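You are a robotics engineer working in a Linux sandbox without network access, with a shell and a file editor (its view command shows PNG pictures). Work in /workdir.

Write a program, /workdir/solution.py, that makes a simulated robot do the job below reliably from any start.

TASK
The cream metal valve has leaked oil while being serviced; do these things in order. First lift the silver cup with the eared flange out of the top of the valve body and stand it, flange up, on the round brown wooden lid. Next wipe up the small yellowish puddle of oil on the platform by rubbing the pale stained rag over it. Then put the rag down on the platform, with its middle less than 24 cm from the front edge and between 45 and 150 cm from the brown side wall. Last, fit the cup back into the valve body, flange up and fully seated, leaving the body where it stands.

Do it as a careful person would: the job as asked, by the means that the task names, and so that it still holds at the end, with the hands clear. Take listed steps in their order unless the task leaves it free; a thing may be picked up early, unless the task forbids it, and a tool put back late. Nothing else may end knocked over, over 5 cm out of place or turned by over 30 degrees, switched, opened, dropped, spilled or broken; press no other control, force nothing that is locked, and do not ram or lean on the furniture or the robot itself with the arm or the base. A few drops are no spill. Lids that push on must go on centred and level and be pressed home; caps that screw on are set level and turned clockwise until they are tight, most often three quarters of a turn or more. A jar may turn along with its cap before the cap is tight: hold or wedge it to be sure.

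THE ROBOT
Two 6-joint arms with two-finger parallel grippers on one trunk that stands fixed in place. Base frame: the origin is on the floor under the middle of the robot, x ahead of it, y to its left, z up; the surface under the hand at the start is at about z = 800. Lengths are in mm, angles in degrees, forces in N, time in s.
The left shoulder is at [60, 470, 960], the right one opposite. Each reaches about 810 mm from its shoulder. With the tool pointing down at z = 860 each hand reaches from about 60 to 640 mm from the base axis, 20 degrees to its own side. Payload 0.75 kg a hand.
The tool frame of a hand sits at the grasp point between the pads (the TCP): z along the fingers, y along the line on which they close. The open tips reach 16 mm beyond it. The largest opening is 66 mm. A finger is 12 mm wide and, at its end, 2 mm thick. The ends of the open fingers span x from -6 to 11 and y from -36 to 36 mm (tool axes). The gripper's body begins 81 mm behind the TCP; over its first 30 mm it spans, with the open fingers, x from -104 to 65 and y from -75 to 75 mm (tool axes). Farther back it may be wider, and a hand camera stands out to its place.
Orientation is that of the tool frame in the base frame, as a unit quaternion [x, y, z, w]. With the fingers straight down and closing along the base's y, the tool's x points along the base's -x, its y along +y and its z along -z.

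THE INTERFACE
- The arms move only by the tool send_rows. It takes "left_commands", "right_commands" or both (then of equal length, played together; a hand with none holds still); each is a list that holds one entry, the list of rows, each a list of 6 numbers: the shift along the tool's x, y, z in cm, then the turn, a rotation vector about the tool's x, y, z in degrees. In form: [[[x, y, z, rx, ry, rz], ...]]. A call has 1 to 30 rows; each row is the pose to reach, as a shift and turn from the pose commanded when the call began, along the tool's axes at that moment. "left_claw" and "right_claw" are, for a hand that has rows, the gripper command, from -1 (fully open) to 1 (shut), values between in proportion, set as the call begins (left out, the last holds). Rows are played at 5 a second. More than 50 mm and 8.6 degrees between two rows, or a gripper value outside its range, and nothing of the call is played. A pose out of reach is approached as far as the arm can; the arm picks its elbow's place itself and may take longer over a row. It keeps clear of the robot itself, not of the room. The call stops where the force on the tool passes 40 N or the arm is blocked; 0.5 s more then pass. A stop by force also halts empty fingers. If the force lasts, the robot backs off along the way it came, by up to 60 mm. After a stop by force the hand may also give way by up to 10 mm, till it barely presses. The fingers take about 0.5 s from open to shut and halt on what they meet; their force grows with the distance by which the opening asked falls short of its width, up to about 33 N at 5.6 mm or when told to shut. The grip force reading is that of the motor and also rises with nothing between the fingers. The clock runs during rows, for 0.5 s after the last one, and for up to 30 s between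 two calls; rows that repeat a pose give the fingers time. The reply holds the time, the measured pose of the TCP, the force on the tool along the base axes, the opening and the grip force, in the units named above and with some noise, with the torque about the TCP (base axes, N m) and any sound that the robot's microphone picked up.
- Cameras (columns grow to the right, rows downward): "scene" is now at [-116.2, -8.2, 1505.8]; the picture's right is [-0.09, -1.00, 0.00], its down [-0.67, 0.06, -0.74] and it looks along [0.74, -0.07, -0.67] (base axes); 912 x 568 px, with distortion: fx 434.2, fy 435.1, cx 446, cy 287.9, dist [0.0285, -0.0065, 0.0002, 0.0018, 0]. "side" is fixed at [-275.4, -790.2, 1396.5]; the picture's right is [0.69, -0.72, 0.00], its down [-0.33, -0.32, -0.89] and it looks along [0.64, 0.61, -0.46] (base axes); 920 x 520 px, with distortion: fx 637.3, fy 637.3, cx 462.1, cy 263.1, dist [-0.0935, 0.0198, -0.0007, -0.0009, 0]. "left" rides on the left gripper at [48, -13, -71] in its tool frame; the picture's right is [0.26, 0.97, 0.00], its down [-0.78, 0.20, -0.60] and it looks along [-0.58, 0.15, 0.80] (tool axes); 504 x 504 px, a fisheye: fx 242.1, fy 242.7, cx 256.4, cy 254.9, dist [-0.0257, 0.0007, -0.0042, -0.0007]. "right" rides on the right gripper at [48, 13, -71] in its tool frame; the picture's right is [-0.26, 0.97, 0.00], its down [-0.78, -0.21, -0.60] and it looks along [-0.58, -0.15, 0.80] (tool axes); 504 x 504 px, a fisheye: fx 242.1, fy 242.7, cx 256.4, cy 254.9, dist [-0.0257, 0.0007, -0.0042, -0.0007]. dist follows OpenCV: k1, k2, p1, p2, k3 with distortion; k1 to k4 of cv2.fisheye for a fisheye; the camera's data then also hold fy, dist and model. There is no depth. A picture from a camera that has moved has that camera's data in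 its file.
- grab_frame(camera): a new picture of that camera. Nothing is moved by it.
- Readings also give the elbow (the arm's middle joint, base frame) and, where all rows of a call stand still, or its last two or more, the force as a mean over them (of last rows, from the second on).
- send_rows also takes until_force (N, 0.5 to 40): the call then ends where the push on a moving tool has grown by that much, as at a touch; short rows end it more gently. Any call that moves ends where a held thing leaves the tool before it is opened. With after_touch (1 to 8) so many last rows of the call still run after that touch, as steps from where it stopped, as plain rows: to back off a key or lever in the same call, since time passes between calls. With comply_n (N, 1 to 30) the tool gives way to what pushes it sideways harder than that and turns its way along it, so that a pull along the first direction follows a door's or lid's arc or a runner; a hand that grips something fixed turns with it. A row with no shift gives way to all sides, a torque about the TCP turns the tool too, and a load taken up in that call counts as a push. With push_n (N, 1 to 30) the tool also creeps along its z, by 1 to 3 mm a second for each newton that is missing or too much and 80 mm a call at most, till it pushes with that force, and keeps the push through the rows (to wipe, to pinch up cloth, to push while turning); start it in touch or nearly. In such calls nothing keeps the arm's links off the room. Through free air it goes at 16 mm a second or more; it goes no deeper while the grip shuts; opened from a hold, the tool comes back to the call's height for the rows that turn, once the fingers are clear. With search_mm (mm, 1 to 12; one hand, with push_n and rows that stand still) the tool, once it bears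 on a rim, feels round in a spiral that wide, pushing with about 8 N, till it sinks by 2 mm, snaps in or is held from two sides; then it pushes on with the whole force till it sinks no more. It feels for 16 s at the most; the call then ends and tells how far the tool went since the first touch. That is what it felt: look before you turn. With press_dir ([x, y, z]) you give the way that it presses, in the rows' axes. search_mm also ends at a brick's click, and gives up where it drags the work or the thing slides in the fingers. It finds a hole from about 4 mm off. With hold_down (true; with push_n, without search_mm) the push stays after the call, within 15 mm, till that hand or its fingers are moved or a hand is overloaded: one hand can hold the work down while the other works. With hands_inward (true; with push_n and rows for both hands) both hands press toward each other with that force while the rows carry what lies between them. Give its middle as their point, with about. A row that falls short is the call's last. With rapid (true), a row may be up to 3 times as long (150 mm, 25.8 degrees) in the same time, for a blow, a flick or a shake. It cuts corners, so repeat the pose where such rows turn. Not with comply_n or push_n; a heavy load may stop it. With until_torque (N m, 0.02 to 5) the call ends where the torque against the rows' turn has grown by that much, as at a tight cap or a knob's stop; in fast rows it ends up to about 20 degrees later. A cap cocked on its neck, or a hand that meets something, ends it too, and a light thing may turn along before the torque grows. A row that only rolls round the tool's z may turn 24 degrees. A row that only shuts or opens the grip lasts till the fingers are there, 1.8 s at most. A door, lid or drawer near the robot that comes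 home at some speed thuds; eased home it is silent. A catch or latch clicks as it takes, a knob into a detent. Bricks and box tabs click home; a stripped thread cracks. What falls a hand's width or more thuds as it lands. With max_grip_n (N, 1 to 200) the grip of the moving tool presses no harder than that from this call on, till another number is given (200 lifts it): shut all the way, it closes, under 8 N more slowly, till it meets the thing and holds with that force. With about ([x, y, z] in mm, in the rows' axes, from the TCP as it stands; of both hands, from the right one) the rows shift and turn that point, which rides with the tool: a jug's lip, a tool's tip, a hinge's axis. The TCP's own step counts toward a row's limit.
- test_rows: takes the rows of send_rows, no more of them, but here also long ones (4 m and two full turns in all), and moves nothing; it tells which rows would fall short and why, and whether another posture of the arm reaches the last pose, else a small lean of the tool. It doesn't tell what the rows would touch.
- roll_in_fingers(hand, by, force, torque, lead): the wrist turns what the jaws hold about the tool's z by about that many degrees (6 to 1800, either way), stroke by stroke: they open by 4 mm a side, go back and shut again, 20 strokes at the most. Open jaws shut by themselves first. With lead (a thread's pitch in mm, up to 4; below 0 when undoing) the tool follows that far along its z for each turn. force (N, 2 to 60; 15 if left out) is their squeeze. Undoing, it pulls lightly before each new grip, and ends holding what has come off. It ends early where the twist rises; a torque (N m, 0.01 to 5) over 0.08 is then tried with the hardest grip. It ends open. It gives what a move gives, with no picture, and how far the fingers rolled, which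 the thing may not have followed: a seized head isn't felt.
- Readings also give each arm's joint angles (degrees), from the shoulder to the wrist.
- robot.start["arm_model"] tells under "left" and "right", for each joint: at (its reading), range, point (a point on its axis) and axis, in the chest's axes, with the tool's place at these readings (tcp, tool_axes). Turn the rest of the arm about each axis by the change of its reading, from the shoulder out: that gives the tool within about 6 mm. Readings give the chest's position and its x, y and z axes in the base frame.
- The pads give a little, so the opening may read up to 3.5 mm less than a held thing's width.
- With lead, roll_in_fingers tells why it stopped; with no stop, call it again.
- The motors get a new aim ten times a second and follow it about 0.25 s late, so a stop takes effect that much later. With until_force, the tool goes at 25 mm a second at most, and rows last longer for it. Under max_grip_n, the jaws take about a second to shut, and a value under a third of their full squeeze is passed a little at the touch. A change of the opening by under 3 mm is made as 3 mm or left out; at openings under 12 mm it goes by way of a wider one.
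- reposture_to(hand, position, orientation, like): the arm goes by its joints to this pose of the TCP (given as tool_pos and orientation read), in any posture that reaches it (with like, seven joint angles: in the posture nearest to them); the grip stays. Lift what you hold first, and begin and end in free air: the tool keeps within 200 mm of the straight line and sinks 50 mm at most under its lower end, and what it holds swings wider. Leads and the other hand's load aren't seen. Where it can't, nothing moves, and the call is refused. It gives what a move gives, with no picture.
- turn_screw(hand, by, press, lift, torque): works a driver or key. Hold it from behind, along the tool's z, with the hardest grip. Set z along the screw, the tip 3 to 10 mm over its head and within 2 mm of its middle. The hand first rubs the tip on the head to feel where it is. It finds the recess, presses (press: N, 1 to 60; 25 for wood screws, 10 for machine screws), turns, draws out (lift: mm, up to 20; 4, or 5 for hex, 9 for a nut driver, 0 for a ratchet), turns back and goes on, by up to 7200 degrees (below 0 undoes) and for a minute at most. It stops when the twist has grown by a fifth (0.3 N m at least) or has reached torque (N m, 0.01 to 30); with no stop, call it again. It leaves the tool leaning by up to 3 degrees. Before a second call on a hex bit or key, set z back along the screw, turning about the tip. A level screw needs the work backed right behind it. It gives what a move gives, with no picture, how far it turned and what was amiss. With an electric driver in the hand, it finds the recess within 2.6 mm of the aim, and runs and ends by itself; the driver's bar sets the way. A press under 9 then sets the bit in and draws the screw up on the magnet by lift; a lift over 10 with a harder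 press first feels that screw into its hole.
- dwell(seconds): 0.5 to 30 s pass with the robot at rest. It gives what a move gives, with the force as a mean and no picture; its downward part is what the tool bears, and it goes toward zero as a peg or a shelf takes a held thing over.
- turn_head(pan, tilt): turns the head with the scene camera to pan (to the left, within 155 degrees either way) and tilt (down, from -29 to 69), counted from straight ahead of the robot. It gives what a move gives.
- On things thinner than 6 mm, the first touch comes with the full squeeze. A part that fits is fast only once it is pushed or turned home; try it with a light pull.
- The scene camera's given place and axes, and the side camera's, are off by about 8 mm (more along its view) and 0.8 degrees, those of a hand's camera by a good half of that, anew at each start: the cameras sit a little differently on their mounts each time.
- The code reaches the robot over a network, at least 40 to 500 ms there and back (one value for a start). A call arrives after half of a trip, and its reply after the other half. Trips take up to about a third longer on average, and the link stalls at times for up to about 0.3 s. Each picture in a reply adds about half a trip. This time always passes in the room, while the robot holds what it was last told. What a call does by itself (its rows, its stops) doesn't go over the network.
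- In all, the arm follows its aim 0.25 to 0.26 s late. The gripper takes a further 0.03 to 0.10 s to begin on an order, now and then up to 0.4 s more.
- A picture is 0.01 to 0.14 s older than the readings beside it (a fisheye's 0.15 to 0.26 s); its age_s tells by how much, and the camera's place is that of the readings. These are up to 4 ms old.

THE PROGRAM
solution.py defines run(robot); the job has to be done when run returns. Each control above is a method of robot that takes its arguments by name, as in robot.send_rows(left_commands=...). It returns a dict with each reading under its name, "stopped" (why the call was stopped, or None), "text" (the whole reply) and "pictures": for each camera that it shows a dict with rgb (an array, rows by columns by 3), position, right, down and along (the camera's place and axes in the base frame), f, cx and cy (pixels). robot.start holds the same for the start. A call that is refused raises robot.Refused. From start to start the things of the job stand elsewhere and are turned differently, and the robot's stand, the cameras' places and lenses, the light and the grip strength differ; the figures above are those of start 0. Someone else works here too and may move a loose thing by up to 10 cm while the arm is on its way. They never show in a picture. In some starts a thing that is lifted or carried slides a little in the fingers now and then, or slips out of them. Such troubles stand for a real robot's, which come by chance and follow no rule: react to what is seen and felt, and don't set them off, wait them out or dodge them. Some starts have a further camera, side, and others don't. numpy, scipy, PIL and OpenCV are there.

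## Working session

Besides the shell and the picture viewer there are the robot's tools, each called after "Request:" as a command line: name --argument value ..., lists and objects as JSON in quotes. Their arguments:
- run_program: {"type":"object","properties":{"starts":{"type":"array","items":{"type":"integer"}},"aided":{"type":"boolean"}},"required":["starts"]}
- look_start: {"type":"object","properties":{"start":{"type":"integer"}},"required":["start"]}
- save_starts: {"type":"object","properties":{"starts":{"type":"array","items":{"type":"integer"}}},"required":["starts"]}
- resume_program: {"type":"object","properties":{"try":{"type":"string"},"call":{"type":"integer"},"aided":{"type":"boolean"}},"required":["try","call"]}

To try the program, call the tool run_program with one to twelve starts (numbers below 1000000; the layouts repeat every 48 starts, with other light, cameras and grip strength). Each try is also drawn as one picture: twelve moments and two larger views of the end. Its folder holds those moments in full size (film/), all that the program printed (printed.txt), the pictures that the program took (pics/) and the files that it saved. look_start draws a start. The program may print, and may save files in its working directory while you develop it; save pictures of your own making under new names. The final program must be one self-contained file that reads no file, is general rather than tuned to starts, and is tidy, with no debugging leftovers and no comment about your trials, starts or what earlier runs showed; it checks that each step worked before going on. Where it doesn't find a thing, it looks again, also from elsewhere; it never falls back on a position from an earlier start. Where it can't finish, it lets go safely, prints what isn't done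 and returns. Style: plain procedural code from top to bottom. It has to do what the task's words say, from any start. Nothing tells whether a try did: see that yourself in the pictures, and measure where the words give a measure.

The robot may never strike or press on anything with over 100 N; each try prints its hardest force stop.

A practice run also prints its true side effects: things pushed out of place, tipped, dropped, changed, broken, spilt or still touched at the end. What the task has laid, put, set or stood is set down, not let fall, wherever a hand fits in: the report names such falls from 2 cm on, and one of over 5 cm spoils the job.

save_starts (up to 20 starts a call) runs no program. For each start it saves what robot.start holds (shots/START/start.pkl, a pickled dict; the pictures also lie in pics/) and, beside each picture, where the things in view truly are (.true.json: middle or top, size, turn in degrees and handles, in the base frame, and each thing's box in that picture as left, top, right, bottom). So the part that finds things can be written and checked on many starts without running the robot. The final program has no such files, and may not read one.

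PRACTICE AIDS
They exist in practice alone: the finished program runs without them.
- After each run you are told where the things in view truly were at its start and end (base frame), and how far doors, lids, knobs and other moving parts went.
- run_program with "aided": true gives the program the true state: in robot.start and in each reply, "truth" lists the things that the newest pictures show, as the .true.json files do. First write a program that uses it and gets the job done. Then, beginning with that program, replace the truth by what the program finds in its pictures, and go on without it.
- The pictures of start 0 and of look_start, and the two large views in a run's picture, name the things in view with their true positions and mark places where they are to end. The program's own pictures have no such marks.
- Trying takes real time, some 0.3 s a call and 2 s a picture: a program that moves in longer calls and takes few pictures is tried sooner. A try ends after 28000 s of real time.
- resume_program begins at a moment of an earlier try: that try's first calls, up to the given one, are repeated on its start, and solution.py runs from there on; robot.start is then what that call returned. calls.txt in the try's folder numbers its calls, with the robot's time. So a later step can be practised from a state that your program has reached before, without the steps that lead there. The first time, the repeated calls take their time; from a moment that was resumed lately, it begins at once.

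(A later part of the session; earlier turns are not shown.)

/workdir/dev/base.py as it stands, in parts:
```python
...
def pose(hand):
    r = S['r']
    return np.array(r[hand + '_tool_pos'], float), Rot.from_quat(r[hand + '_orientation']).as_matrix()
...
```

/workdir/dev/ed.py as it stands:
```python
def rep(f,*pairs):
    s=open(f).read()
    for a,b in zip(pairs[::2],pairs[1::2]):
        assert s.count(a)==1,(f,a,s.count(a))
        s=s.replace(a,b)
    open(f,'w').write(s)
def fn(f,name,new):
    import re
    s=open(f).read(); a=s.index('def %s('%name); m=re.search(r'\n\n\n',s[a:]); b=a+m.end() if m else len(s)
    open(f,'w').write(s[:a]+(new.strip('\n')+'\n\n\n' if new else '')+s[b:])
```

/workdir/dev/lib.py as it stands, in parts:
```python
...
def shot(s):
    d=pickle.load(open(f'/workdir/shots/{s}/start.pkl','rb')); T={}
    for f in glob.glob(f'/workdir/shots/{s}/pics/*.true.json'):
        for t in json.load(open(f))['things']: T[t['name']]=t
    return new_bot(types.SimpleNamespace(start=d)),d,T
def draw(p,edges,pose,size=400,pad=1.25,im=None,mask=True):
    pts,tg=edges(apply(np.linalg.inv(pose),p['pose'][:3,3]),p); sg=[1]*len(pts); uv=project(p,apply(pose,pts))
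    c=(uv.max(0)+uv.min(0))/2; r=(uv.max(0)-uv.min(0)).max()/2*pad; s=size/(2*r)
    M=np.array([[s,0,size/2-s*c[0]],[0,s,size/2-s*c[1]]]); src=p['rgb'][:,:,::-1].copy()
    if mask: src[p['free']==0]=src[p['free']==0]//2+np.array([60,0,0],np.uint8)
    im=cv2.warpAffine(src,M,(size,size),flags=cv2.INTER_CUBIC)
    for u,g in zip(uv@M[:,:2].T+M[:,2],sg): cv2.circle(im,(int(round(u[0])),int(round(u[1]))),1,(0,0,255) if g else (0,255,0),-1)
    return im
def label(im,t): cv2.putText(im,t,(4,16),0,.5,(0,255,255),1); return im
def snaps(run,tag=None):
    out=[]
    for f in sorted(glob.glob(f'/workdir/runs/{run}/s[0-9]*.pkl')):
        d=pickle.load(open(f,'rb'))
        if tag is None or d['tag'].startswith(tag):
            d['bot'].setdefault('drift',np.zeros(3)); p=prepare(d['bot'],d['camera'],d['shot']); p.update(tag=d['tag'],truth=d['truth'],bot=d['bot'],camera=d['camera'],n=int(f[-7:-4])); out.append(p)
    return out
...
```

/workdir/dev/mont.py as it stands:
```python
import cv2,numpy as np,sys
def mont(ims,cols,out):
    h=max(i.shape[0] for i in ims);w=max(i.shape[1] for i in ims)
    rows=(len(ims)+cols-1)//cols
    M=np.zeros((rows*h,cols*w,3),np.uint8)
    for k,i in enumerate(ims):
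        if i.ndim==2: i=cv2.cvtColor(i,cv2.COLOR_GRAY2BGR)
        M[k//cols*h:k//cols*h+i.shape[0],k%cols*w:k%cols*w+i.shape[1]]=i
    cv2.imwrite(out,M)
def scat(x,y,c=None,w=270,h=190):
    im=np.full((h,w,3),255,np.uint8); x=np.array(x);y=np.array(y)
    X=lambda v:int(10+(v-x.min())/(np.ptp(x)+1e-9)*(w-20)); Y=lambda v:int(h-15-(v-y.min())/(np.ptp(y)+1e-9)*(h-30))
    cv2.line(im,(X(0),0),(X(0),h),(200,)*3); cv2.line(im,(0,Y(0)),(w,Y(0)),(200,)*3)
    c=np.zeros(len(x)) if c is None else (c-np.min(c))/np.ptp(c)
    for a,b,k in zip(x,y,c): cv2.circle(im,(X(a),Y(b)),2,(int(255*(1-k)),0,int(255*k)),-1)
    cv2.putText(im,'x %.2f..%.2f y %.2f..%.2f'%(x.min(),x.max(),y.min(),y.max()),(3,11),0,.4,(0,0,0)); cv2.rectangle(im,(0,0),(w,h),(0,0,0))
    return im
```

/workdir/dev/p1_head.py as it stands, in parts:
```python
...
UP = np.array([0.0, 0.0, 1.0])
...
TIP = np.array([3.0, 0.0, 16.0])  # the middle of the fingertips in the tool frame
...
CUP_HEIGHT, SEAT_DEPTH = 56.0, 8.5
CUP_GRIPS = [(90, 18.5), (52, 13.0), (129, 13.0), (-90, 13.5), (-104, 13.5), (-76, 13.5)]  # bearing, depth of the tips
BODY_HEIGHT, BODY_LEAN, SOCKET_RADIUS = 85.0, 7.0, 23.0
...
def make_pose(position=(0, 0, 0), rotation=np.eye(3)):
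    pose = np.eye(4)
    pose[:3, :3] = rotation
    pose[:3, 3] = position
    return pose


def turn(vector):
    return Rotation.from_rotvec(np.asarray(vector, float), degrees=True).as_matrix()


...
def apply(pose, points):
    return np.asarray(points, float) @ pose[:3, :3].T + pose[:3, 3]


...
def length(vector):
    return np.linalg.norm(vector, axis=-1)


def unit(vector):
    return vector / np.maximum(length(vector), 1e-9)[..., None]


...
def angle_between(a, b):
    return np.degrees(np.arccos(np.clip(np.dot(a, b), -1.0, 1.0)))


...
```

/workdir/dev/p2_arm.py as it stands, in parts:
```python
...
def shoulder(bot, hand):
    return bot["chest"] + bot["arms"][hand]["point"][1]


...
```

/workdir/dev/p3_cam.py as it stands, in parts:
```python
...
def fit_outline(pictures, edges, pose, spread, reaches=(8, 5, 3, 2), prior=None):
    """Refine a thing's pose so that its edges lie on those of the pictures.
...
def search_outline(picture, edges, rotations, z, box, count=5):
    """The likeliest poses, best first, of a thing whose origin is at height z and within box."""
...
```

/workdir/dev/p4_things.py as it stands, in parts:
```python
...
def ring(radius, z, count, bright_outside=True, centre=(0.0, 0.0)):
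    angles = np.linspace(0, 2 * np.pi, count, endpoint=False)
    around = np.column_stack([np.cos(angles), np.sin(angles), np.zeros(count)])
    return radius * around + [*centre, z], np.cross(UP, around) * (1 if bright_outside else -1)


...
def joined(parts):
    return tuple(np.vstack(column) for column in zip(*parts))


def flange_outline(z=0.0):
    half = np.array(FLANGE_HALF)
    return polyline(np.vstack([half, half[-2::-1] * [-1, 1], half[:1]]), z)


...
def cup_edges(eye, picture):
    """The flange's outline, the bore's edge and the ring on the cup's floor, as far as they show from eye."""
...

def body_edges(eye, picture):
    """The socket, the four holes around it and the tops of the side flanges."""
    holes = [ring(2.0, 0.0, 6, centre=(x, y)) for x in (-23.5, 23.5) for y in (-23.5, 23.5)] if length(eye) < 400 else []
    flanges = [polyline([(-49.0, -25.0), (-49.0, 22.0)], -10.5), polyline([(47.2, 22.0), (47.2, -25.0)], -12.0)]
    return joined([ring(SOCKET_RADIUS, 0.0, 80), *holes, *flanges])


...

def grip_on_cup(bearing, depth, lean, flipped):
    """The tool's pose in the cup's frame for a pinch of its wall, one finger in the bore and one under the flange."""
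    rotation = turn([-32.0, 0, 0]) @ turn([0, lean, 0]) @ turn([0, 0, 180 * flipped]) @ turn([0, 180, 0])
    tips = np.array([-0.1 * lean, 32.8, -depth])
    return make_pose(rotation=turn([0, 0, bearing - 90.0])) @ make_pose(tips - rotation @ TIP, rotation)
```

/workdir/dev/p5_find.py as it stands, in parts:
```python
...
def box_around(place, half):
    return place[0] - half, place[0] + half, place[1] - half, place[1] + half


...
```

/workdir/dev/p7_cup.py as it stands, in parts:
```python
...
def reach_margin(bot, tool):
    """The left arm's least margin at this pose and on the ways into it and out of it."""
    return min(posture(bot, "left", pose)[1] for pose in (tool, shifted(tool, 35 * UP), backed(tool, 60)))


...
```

View /workdir/dev/m.png

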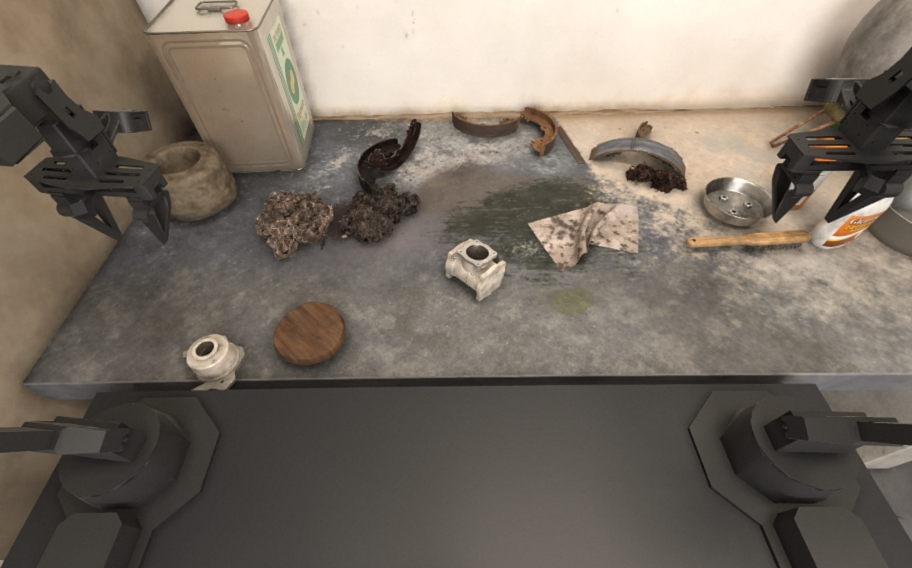

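```bash
cd /workdir/dev; mkdir -p bak2; cp p*_*.py bak2/; python3 - <<'E'
from ed import *
rep('p4_things.py','''def body_edges(''','''def hidden_by_cup(eye, points, flange_radius):
    rays = points + np.arange(4, 110, 4)[:, None, None] * unit(eye - points)
    radii = np.array([0.0, 20.0, 33.0, flange_radius, 0.0])[np.searchsorted([-CUP_HEIGHT, -46.0, -8.0, 0.0], rays[..., 2])]
    return (length(rays[..., :2]) < radii).any(axis=0)


def fallen_cup_edges(eye, picture):
    """The cup's edges from any side: those of its flange and bore, and the outline of its wall and spigot."""
    toward = unit(eye * [1, 1, 0])
    parts = [ring(15.5, -CUP_HEIGHT, 30)] if eye[2] < -CUP_HEIGHT - 0.25 * length(eye) else []
    for radius, top, bottom in ((35.0, -10.0, -46.0), (21.5, -49.0, -CUP_HEIGHT)):
        points, tangents = ring(radius, bottom, int(2 * radius), bright_outside=False)
        keep = (((eye - points) * points)[:, :2].sum(axis=1) > 0) == (eye[2] > bottom)
        parts.append((points[keep], tangents[keep]))
        heights = np.arange(bottom + 2.0, top, 3.0)[:, None]
        for side in (-1, 1):
            graze = turn(UP * side * np.degrees(np.arccos(min(1.0, radius / length(eye[:2]))))) @ toward
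            parts.append((radius * graze + heights * UP, np.tile(-side * UP, (len(heights), 1))))
    points, tangents = joined(parts)
    keep = ~hidden_by_cup(eye, points, 46.0)
    if eye[2] > 0:
        return joined([(points[keep], tangents[keep]), cup_edges(eye, picture)])
    flange, along = flange_outline(-2.0)
    shows = ~hidden_by_cup(eye, flange, 33.0)
    return joined([(points[keep], tangents[keep]), (flange[shows], along[shows])])


def body_edges(''')
E
cat > t9.py <<'E'
from lib import *
ims=[]
ROT=Rotation.random(3000,random_state=0).as_matrix()
def centred(eye,p):
    a,b=fallen_cup_edges(eye-28*UP,p); return a+28*UP,b
for run,ns in (('020_start4',(34,37,40)),('020_start19',(29,30,31))):
    S=snaps(run)
    for n in ns:
        p=S[n]; c=np.array(p['truth']['flanged cup']['centre']); t=time.time()
        G=search_outline(p,centred,ROT,836,box_around(c+[10,-10,0],40),24); t1=time.time()-t
        F=[fit_outline([p],fallen_cup_edges,g@make_pose(28*UP),[20,20,10,15,15,15],(8,5,4,3,2,2)) for g in G]
        k=np.argsort([-f[1] for f in F]); pose,sh=F[k[0]]
        print(n,'%.1f %.1f'%(t1,time.time()-t),k[:6],np.array([F[i][1] for i in k[:10]]),apply(pose,-28*UP)-c,angle_between(pose[:3,2],UP))
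        ims.append(label(draw(p,fallen_cup_edges,pose,450),'%.2f'%sh))
mont(ims,3,'m.png')
E
python3 t9.py
```

```text
34 13.5 14.6 [ 1  8  3 21  7 10] [0.75 0.74 0.73 0.73 0.66 0.6  0.59 0.59 0.53 0.52] [-8.83 -0.33 -1.42] 75.90770961070761
37 13.8 14.6 [15 12 23 17  3  8] [0.81 0.8  0.8  0.8  0.71 0.7  0.7  0.65 0.64 0.64] [-8.14  1.58 -3.24] 75.90472203478213
40 12.5 13.3 [ 9  1 18  6  4  5] [0.84 0.84 0.84 0.84 0.84 0.84 0.84 0.84 0.84 0.63] [-4.26 -4.1  -8.33] 73.83643421391557
29 11.6 12.3 [19  2  8 17 16  5] [0.43 0.42 0.41 0.41 0.41 0.4  0.4  0.4  0.39 0.39] [0.56 2.19 2.12] 94.53971965086193
30 10.9 11.8 [ 4 13  2  0 20 15] [0.43 0.42 0.4  0.38 0.36 0.36 0.36 0.36 0.34 0.34] [-12.01 -13.01   5.15] 104.57817175625958
31 11.7 12.7 [21 14  2  0  6  8] [0.45 0.42 0.42 0.41 0.4  0.4  0.39 0.39 0.38 0.38] [-10.83 -16.47  14.81] 103.80376996967289
```

View /workdir/dev/m.png

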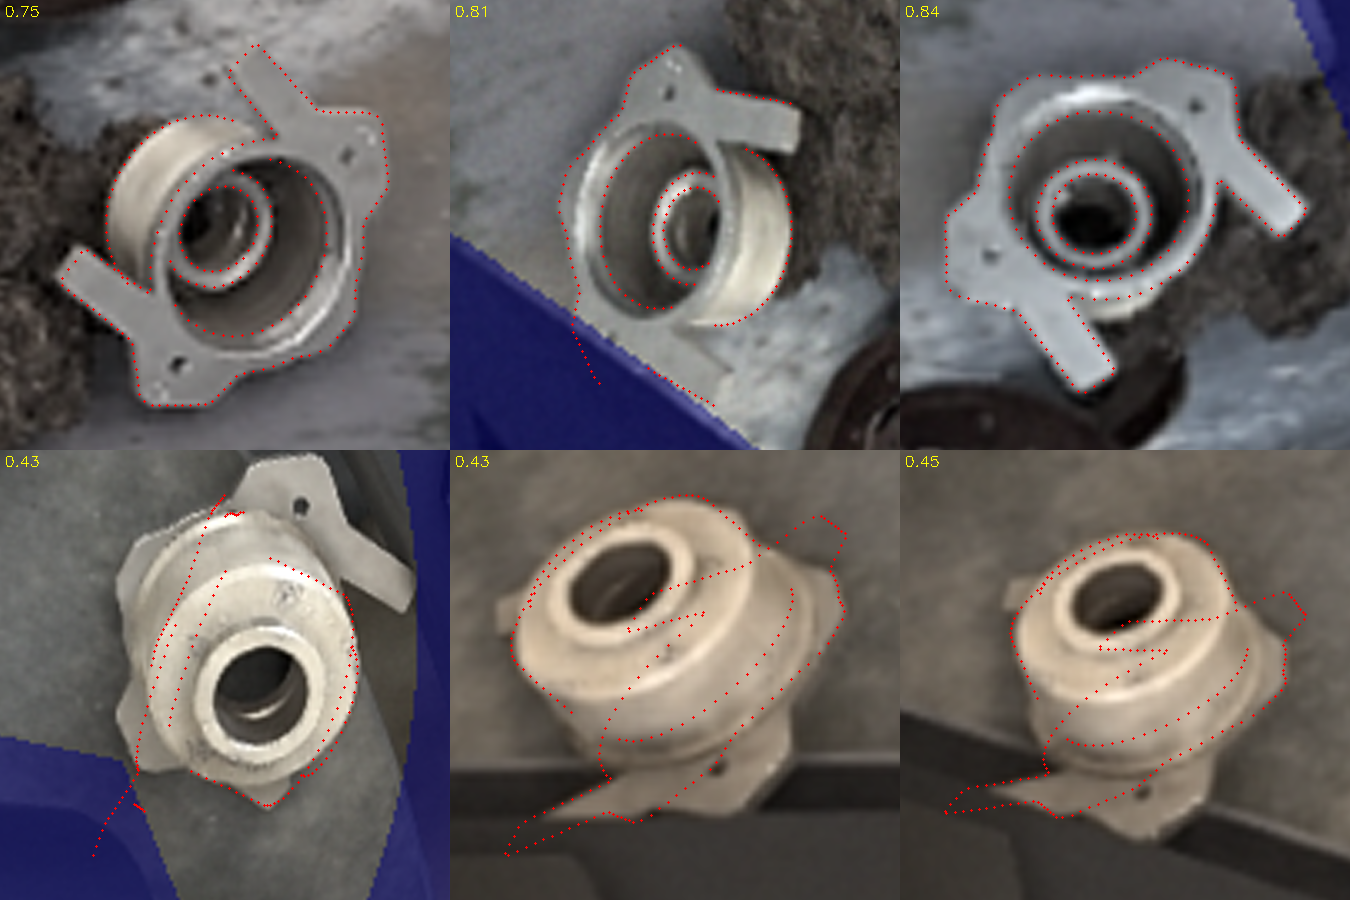

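```bash
cd /workdir/dev; python3 - <<'E'
from ed import *
rep('p4_things.py','[ring(15.5, -CUP_HEIGHT, 30)]','[ring(15.5, -CUP_HEIGHT, 30, bright_outside=False)]','bright_outside=False)\n        keep','bright_outside=eye[2] < bottom)\n        keep','along[shows])','-along[shows])')
E
python3 t9.py
```

```text
34 12.4 13.0 [ 1  8  3 20  7 10] [0.75 0.74 0.73 0.73 0.66 0.6  0.59 0.59 0.53 0.52] [-8.83 -0.33 -1.42] 75.90770961070761
37 12.0 12.8 [16 13 18  3  8 19] [0.81 0.8  0.8  0.71 0.7  0.7  0.65 0.64 0.64 0.63] [-8.14  1.58 -3.24] 75.90472203478213
40 12.1 12.6 [ 9  1 19  6  4  5] [0.84 0.84 0.84 0.84 0.84 0.84 0.84 0.84 0.84 0.58] [-4.26 -4.1  -8.33] 73.83643421391557
29 11.3 12.2 [ 6  2  1  0 14  3] [0.75 0.75 0.75 0.75 0.75 0.52 0.52 0.42 0.41 0.4 ] [-0.13 -6.44  2.45] 177.16516882714913
30 13.2 14.1 [17  6  3  0  1  4] [0.69 0.62 0.61 0.6  0.6  0.59 0.48 0.47 0.47 0.47] [  0.37   1.89 -18.72] 176.97036528676736
31 11.5 12.4 [ 3 18  1 12  0  2] [0.72 0.72 0.72 0.72 0.72 0.72 0.7  0.52 0.52 0.49] [  2.49  -1.97 -10.9 ] 176.90292832934855
```

View /workdir/dev/m.png

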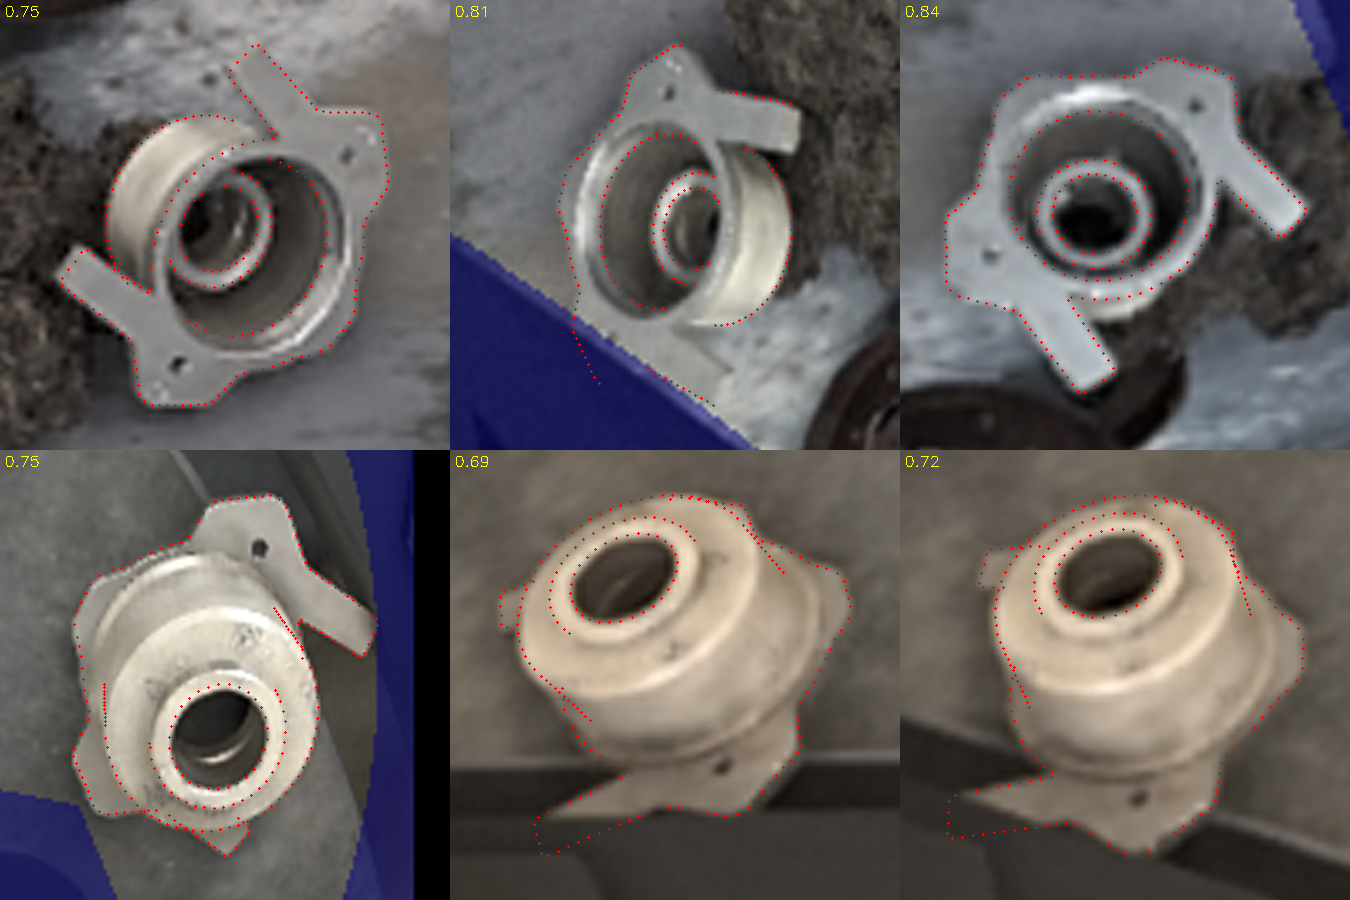

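```bash
cd /workdir/dev; cat > t9.py <<'E'
from lib import *
ROT=Rotation.random(3000,random_state=0).as_matrix()
def centred(eye,p):
    a,b=fallen_cup_edges(eye-28*UP,p); return a+28*UP,b
for run,ns in (('020_start4',(34,25)),('020_start19',(30,))):
    S=snaps(run)
    for n in ns:
        p=S[n]; c=np.array(p['truth']['flanged cup']['centre']); t=time.time()
        G=search_outline(p,centred,ROT,836,(210,720,-300,640),60); t1=time.time()-t
        F=[fit_outline([p],fallen_cup_edges,g@make_pose(28*UP),[20,20,10,15,15,15],(8,5,4,3,2,2)) for g in G]
        k=np.argsort([-f[1] for f in F]); pose,sh=F[k[0]]
        near=[length(f[0][:2,3]-c[:2])<90 for f in F]
        print(n,p['camera'],'%.1f %.1f'%(t1,time.time()-t),k[:6],np.array([F[i][1] for i in k[:10]]),sum(near),max([f[1] for f,a in zip(F,near) if not a],default=0),apply(pose,-28*UP)-c,angle_between(pose[:3,2],UP))
E
python3 t9.py
```

```text
34 scene 27.7 29.0 [44 49 38  8 52 25] [0.75 0.52 0.51 0.5  0.49 0.43 0.43 0.43 0.42 0.4 ] 18 0.4287519547114914 [-10.57  -0.51   0.06] 73.42560573990272
25 scene 21.8 23.2 [ 3  4 45 41  0  5] [0.94 0.94 0.94 0.94 0.94 0.94 0.94 0.61 0.6  0.6 ] 33 0.42041429850442175 [-10.45  -1.46   2.4 ] 0.37919211311182216
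30 scene 19.5 20.7 [15  3  7 19 13 36] [0.69 0.69 0.68 0.48 0.47 0.47 0.46 0.43 0.43 0.41] 21 0.38169909410310326 [  0.34   1.86 -18.67] 176.96220229133795
```

```bash
cd /workdir/dev; python3 - <<'E'
from ed import *
rep('p1_head.py','CUP_GRIPS = [(90, 18.5), (52, 13.0), (129, 13.0), (-90, 13.5), (-104, 13.5), (-76, 13.5)]  # bearing, depth of the tips',
 'WALL_GRIPS = [(90, 26.5), (52, 20.5), (129, 20.5), (-90, 19.0), (-104, 19.0), (-76, 19.0)]  # bearing, tilt of the tool\nHINGES = [(60, 45.6), (120, 45.6), (-90, 55.0)]  # bearing and distance of the edges on which the cup can lie')
fn('p4_things.py','grip_on_cup','''
def wall_grip(bearing, tilt, lean, flipped):
    """The tool's pose in the cup's frame with one finger in the bore and the other's tip on the wall below the flange."""
    rotation = turn([-tilt, 0, 0]) @ turn([0, 0, 180 * flipped]) @ turn([0, 180 + lean, 0])
    return make_pose(rotation=turn([0, 0, bearing - 90.0])) @ make_pose([0.0, 31.7, -22.5] - rotation @ TIP, rotation)


def spigot_grip(bearing, lean, flipped):
    """The tool's pose in the cup's frame with the fingers around the spigot, pointing toward bearing by lean."""
    rotation = turn([0, lean, 0]) @ turn([0, 0, 180 * flipped])
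    tips = np.array([0.1 * lean, 0.0, SEAT_DEPTH - CUP_HEIGHT - 0.07 * lean])
    return make_pose(rotation=turn([0, 0, bearing])) @ make_pose(tips - rotation @ TIP, rotation)
''')
E
cat > t10.py <<'E'
from lib import *
bot,d,T=shot(0)
sh=shoulder(bot,'left')
np.set_printoptions(precision=0)
# margin of the tool by lean and direction (0 = pointing outward)
for lean in (45,57):
  for r in (220,300,380,460,560,660):
    out=[]
    for roll in (0,90,180,270):
        m=[]
        for way in range(0,181,30):
            R=turn([0,0,way])@turn([0,-lean,0])@turn([0,0,roll])@turn([0,180,0])
            m.append(reach_margin(bot,make_pose([sh[0]+r,sh[1],860],R)))
        out.append(np.clip(m,-9,99).astype(int))
    print(lean,r,*out)
E
python3 t10.py
```

```text
45 220 [-9 11 24 25 17  7 -4] [-9 11 24 38 36 29 27] [-9 11 24 38 36 29 26] [-9 11 24 38 36 29 27]
45 300 [-9 22 38 33 23 10 -4] [-9 21 32 42 32 21 17] [-9 22 38 43 32 21 17] [-9 22 38 43 32 21 17]
45 380 [-9 20 42 35 25  9 -4] [-9 16 24 34 25  9  2] [-9 20 42 35 24  9  2] [-9 20 42 35 24  9  2]
45 460 [-9 18 37 25 10 -9 -9] [-9  5 15 25 10 -9 -9] [-9 18 37 25 10 -9 -9] [-9 18 37 25 10 -9 -9]
45 560 [-5 19 24  4 -9 -9 -9] [-5 -4  2  4 -9 -9 -9] [-6 19 24  4 -9 -9 -9] [-5 19 24  4 -9 -9 -9]
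45 660 [ 7 17 -4 -9 -9 -9 -9] [ 7 15 -4 -9 -9 -9 -9] [-4 17 -4 -9 -9 -9 -9] [ 7 17 -4 -9 -9 -9 -9]
57 220 [-9  8 16 17 13  5 -4] [-9  8 25 40 29 20 17] [-9  8 25 39 29 20 17] [-9  8 25 39 29 20 17]
57 300 [-9 15 24 26 20  9 -4] [-9 17 37 39 23 10  5] [-9 17 37 39 23 10  5] [-9 17 37 39 23 10  5]
57 380 [-9 23 34 34 15 -4 -9] [-9 30 38 34 15 -4 -9] [-9 30 46 34 15 -4 -9] [-9 30 46 34 15 -4 -9]
57 460 [-9 26 38 24  0 -9 -9] [-9 26 29 24  0 -9 -9] [-9 27 38 24  0 -9 -9] [-9 27 38 24  0 -9 -9]
57 560 [-9 23 26  0 -9 -9 -9] [-9 19 15  0 -9 -9 -9] [-9 23 26  0 -9 -9 -9] [-9 23 26  0 -9 -9 -9]
57 660 [-9 22  3 -9 -9 -9 -9] [-9 -3 -4 -9 -9 -9 -9] [-9 22  3 -9 -9 -9 -9] [-9 22  3 -9 -9 -9 -9]
```

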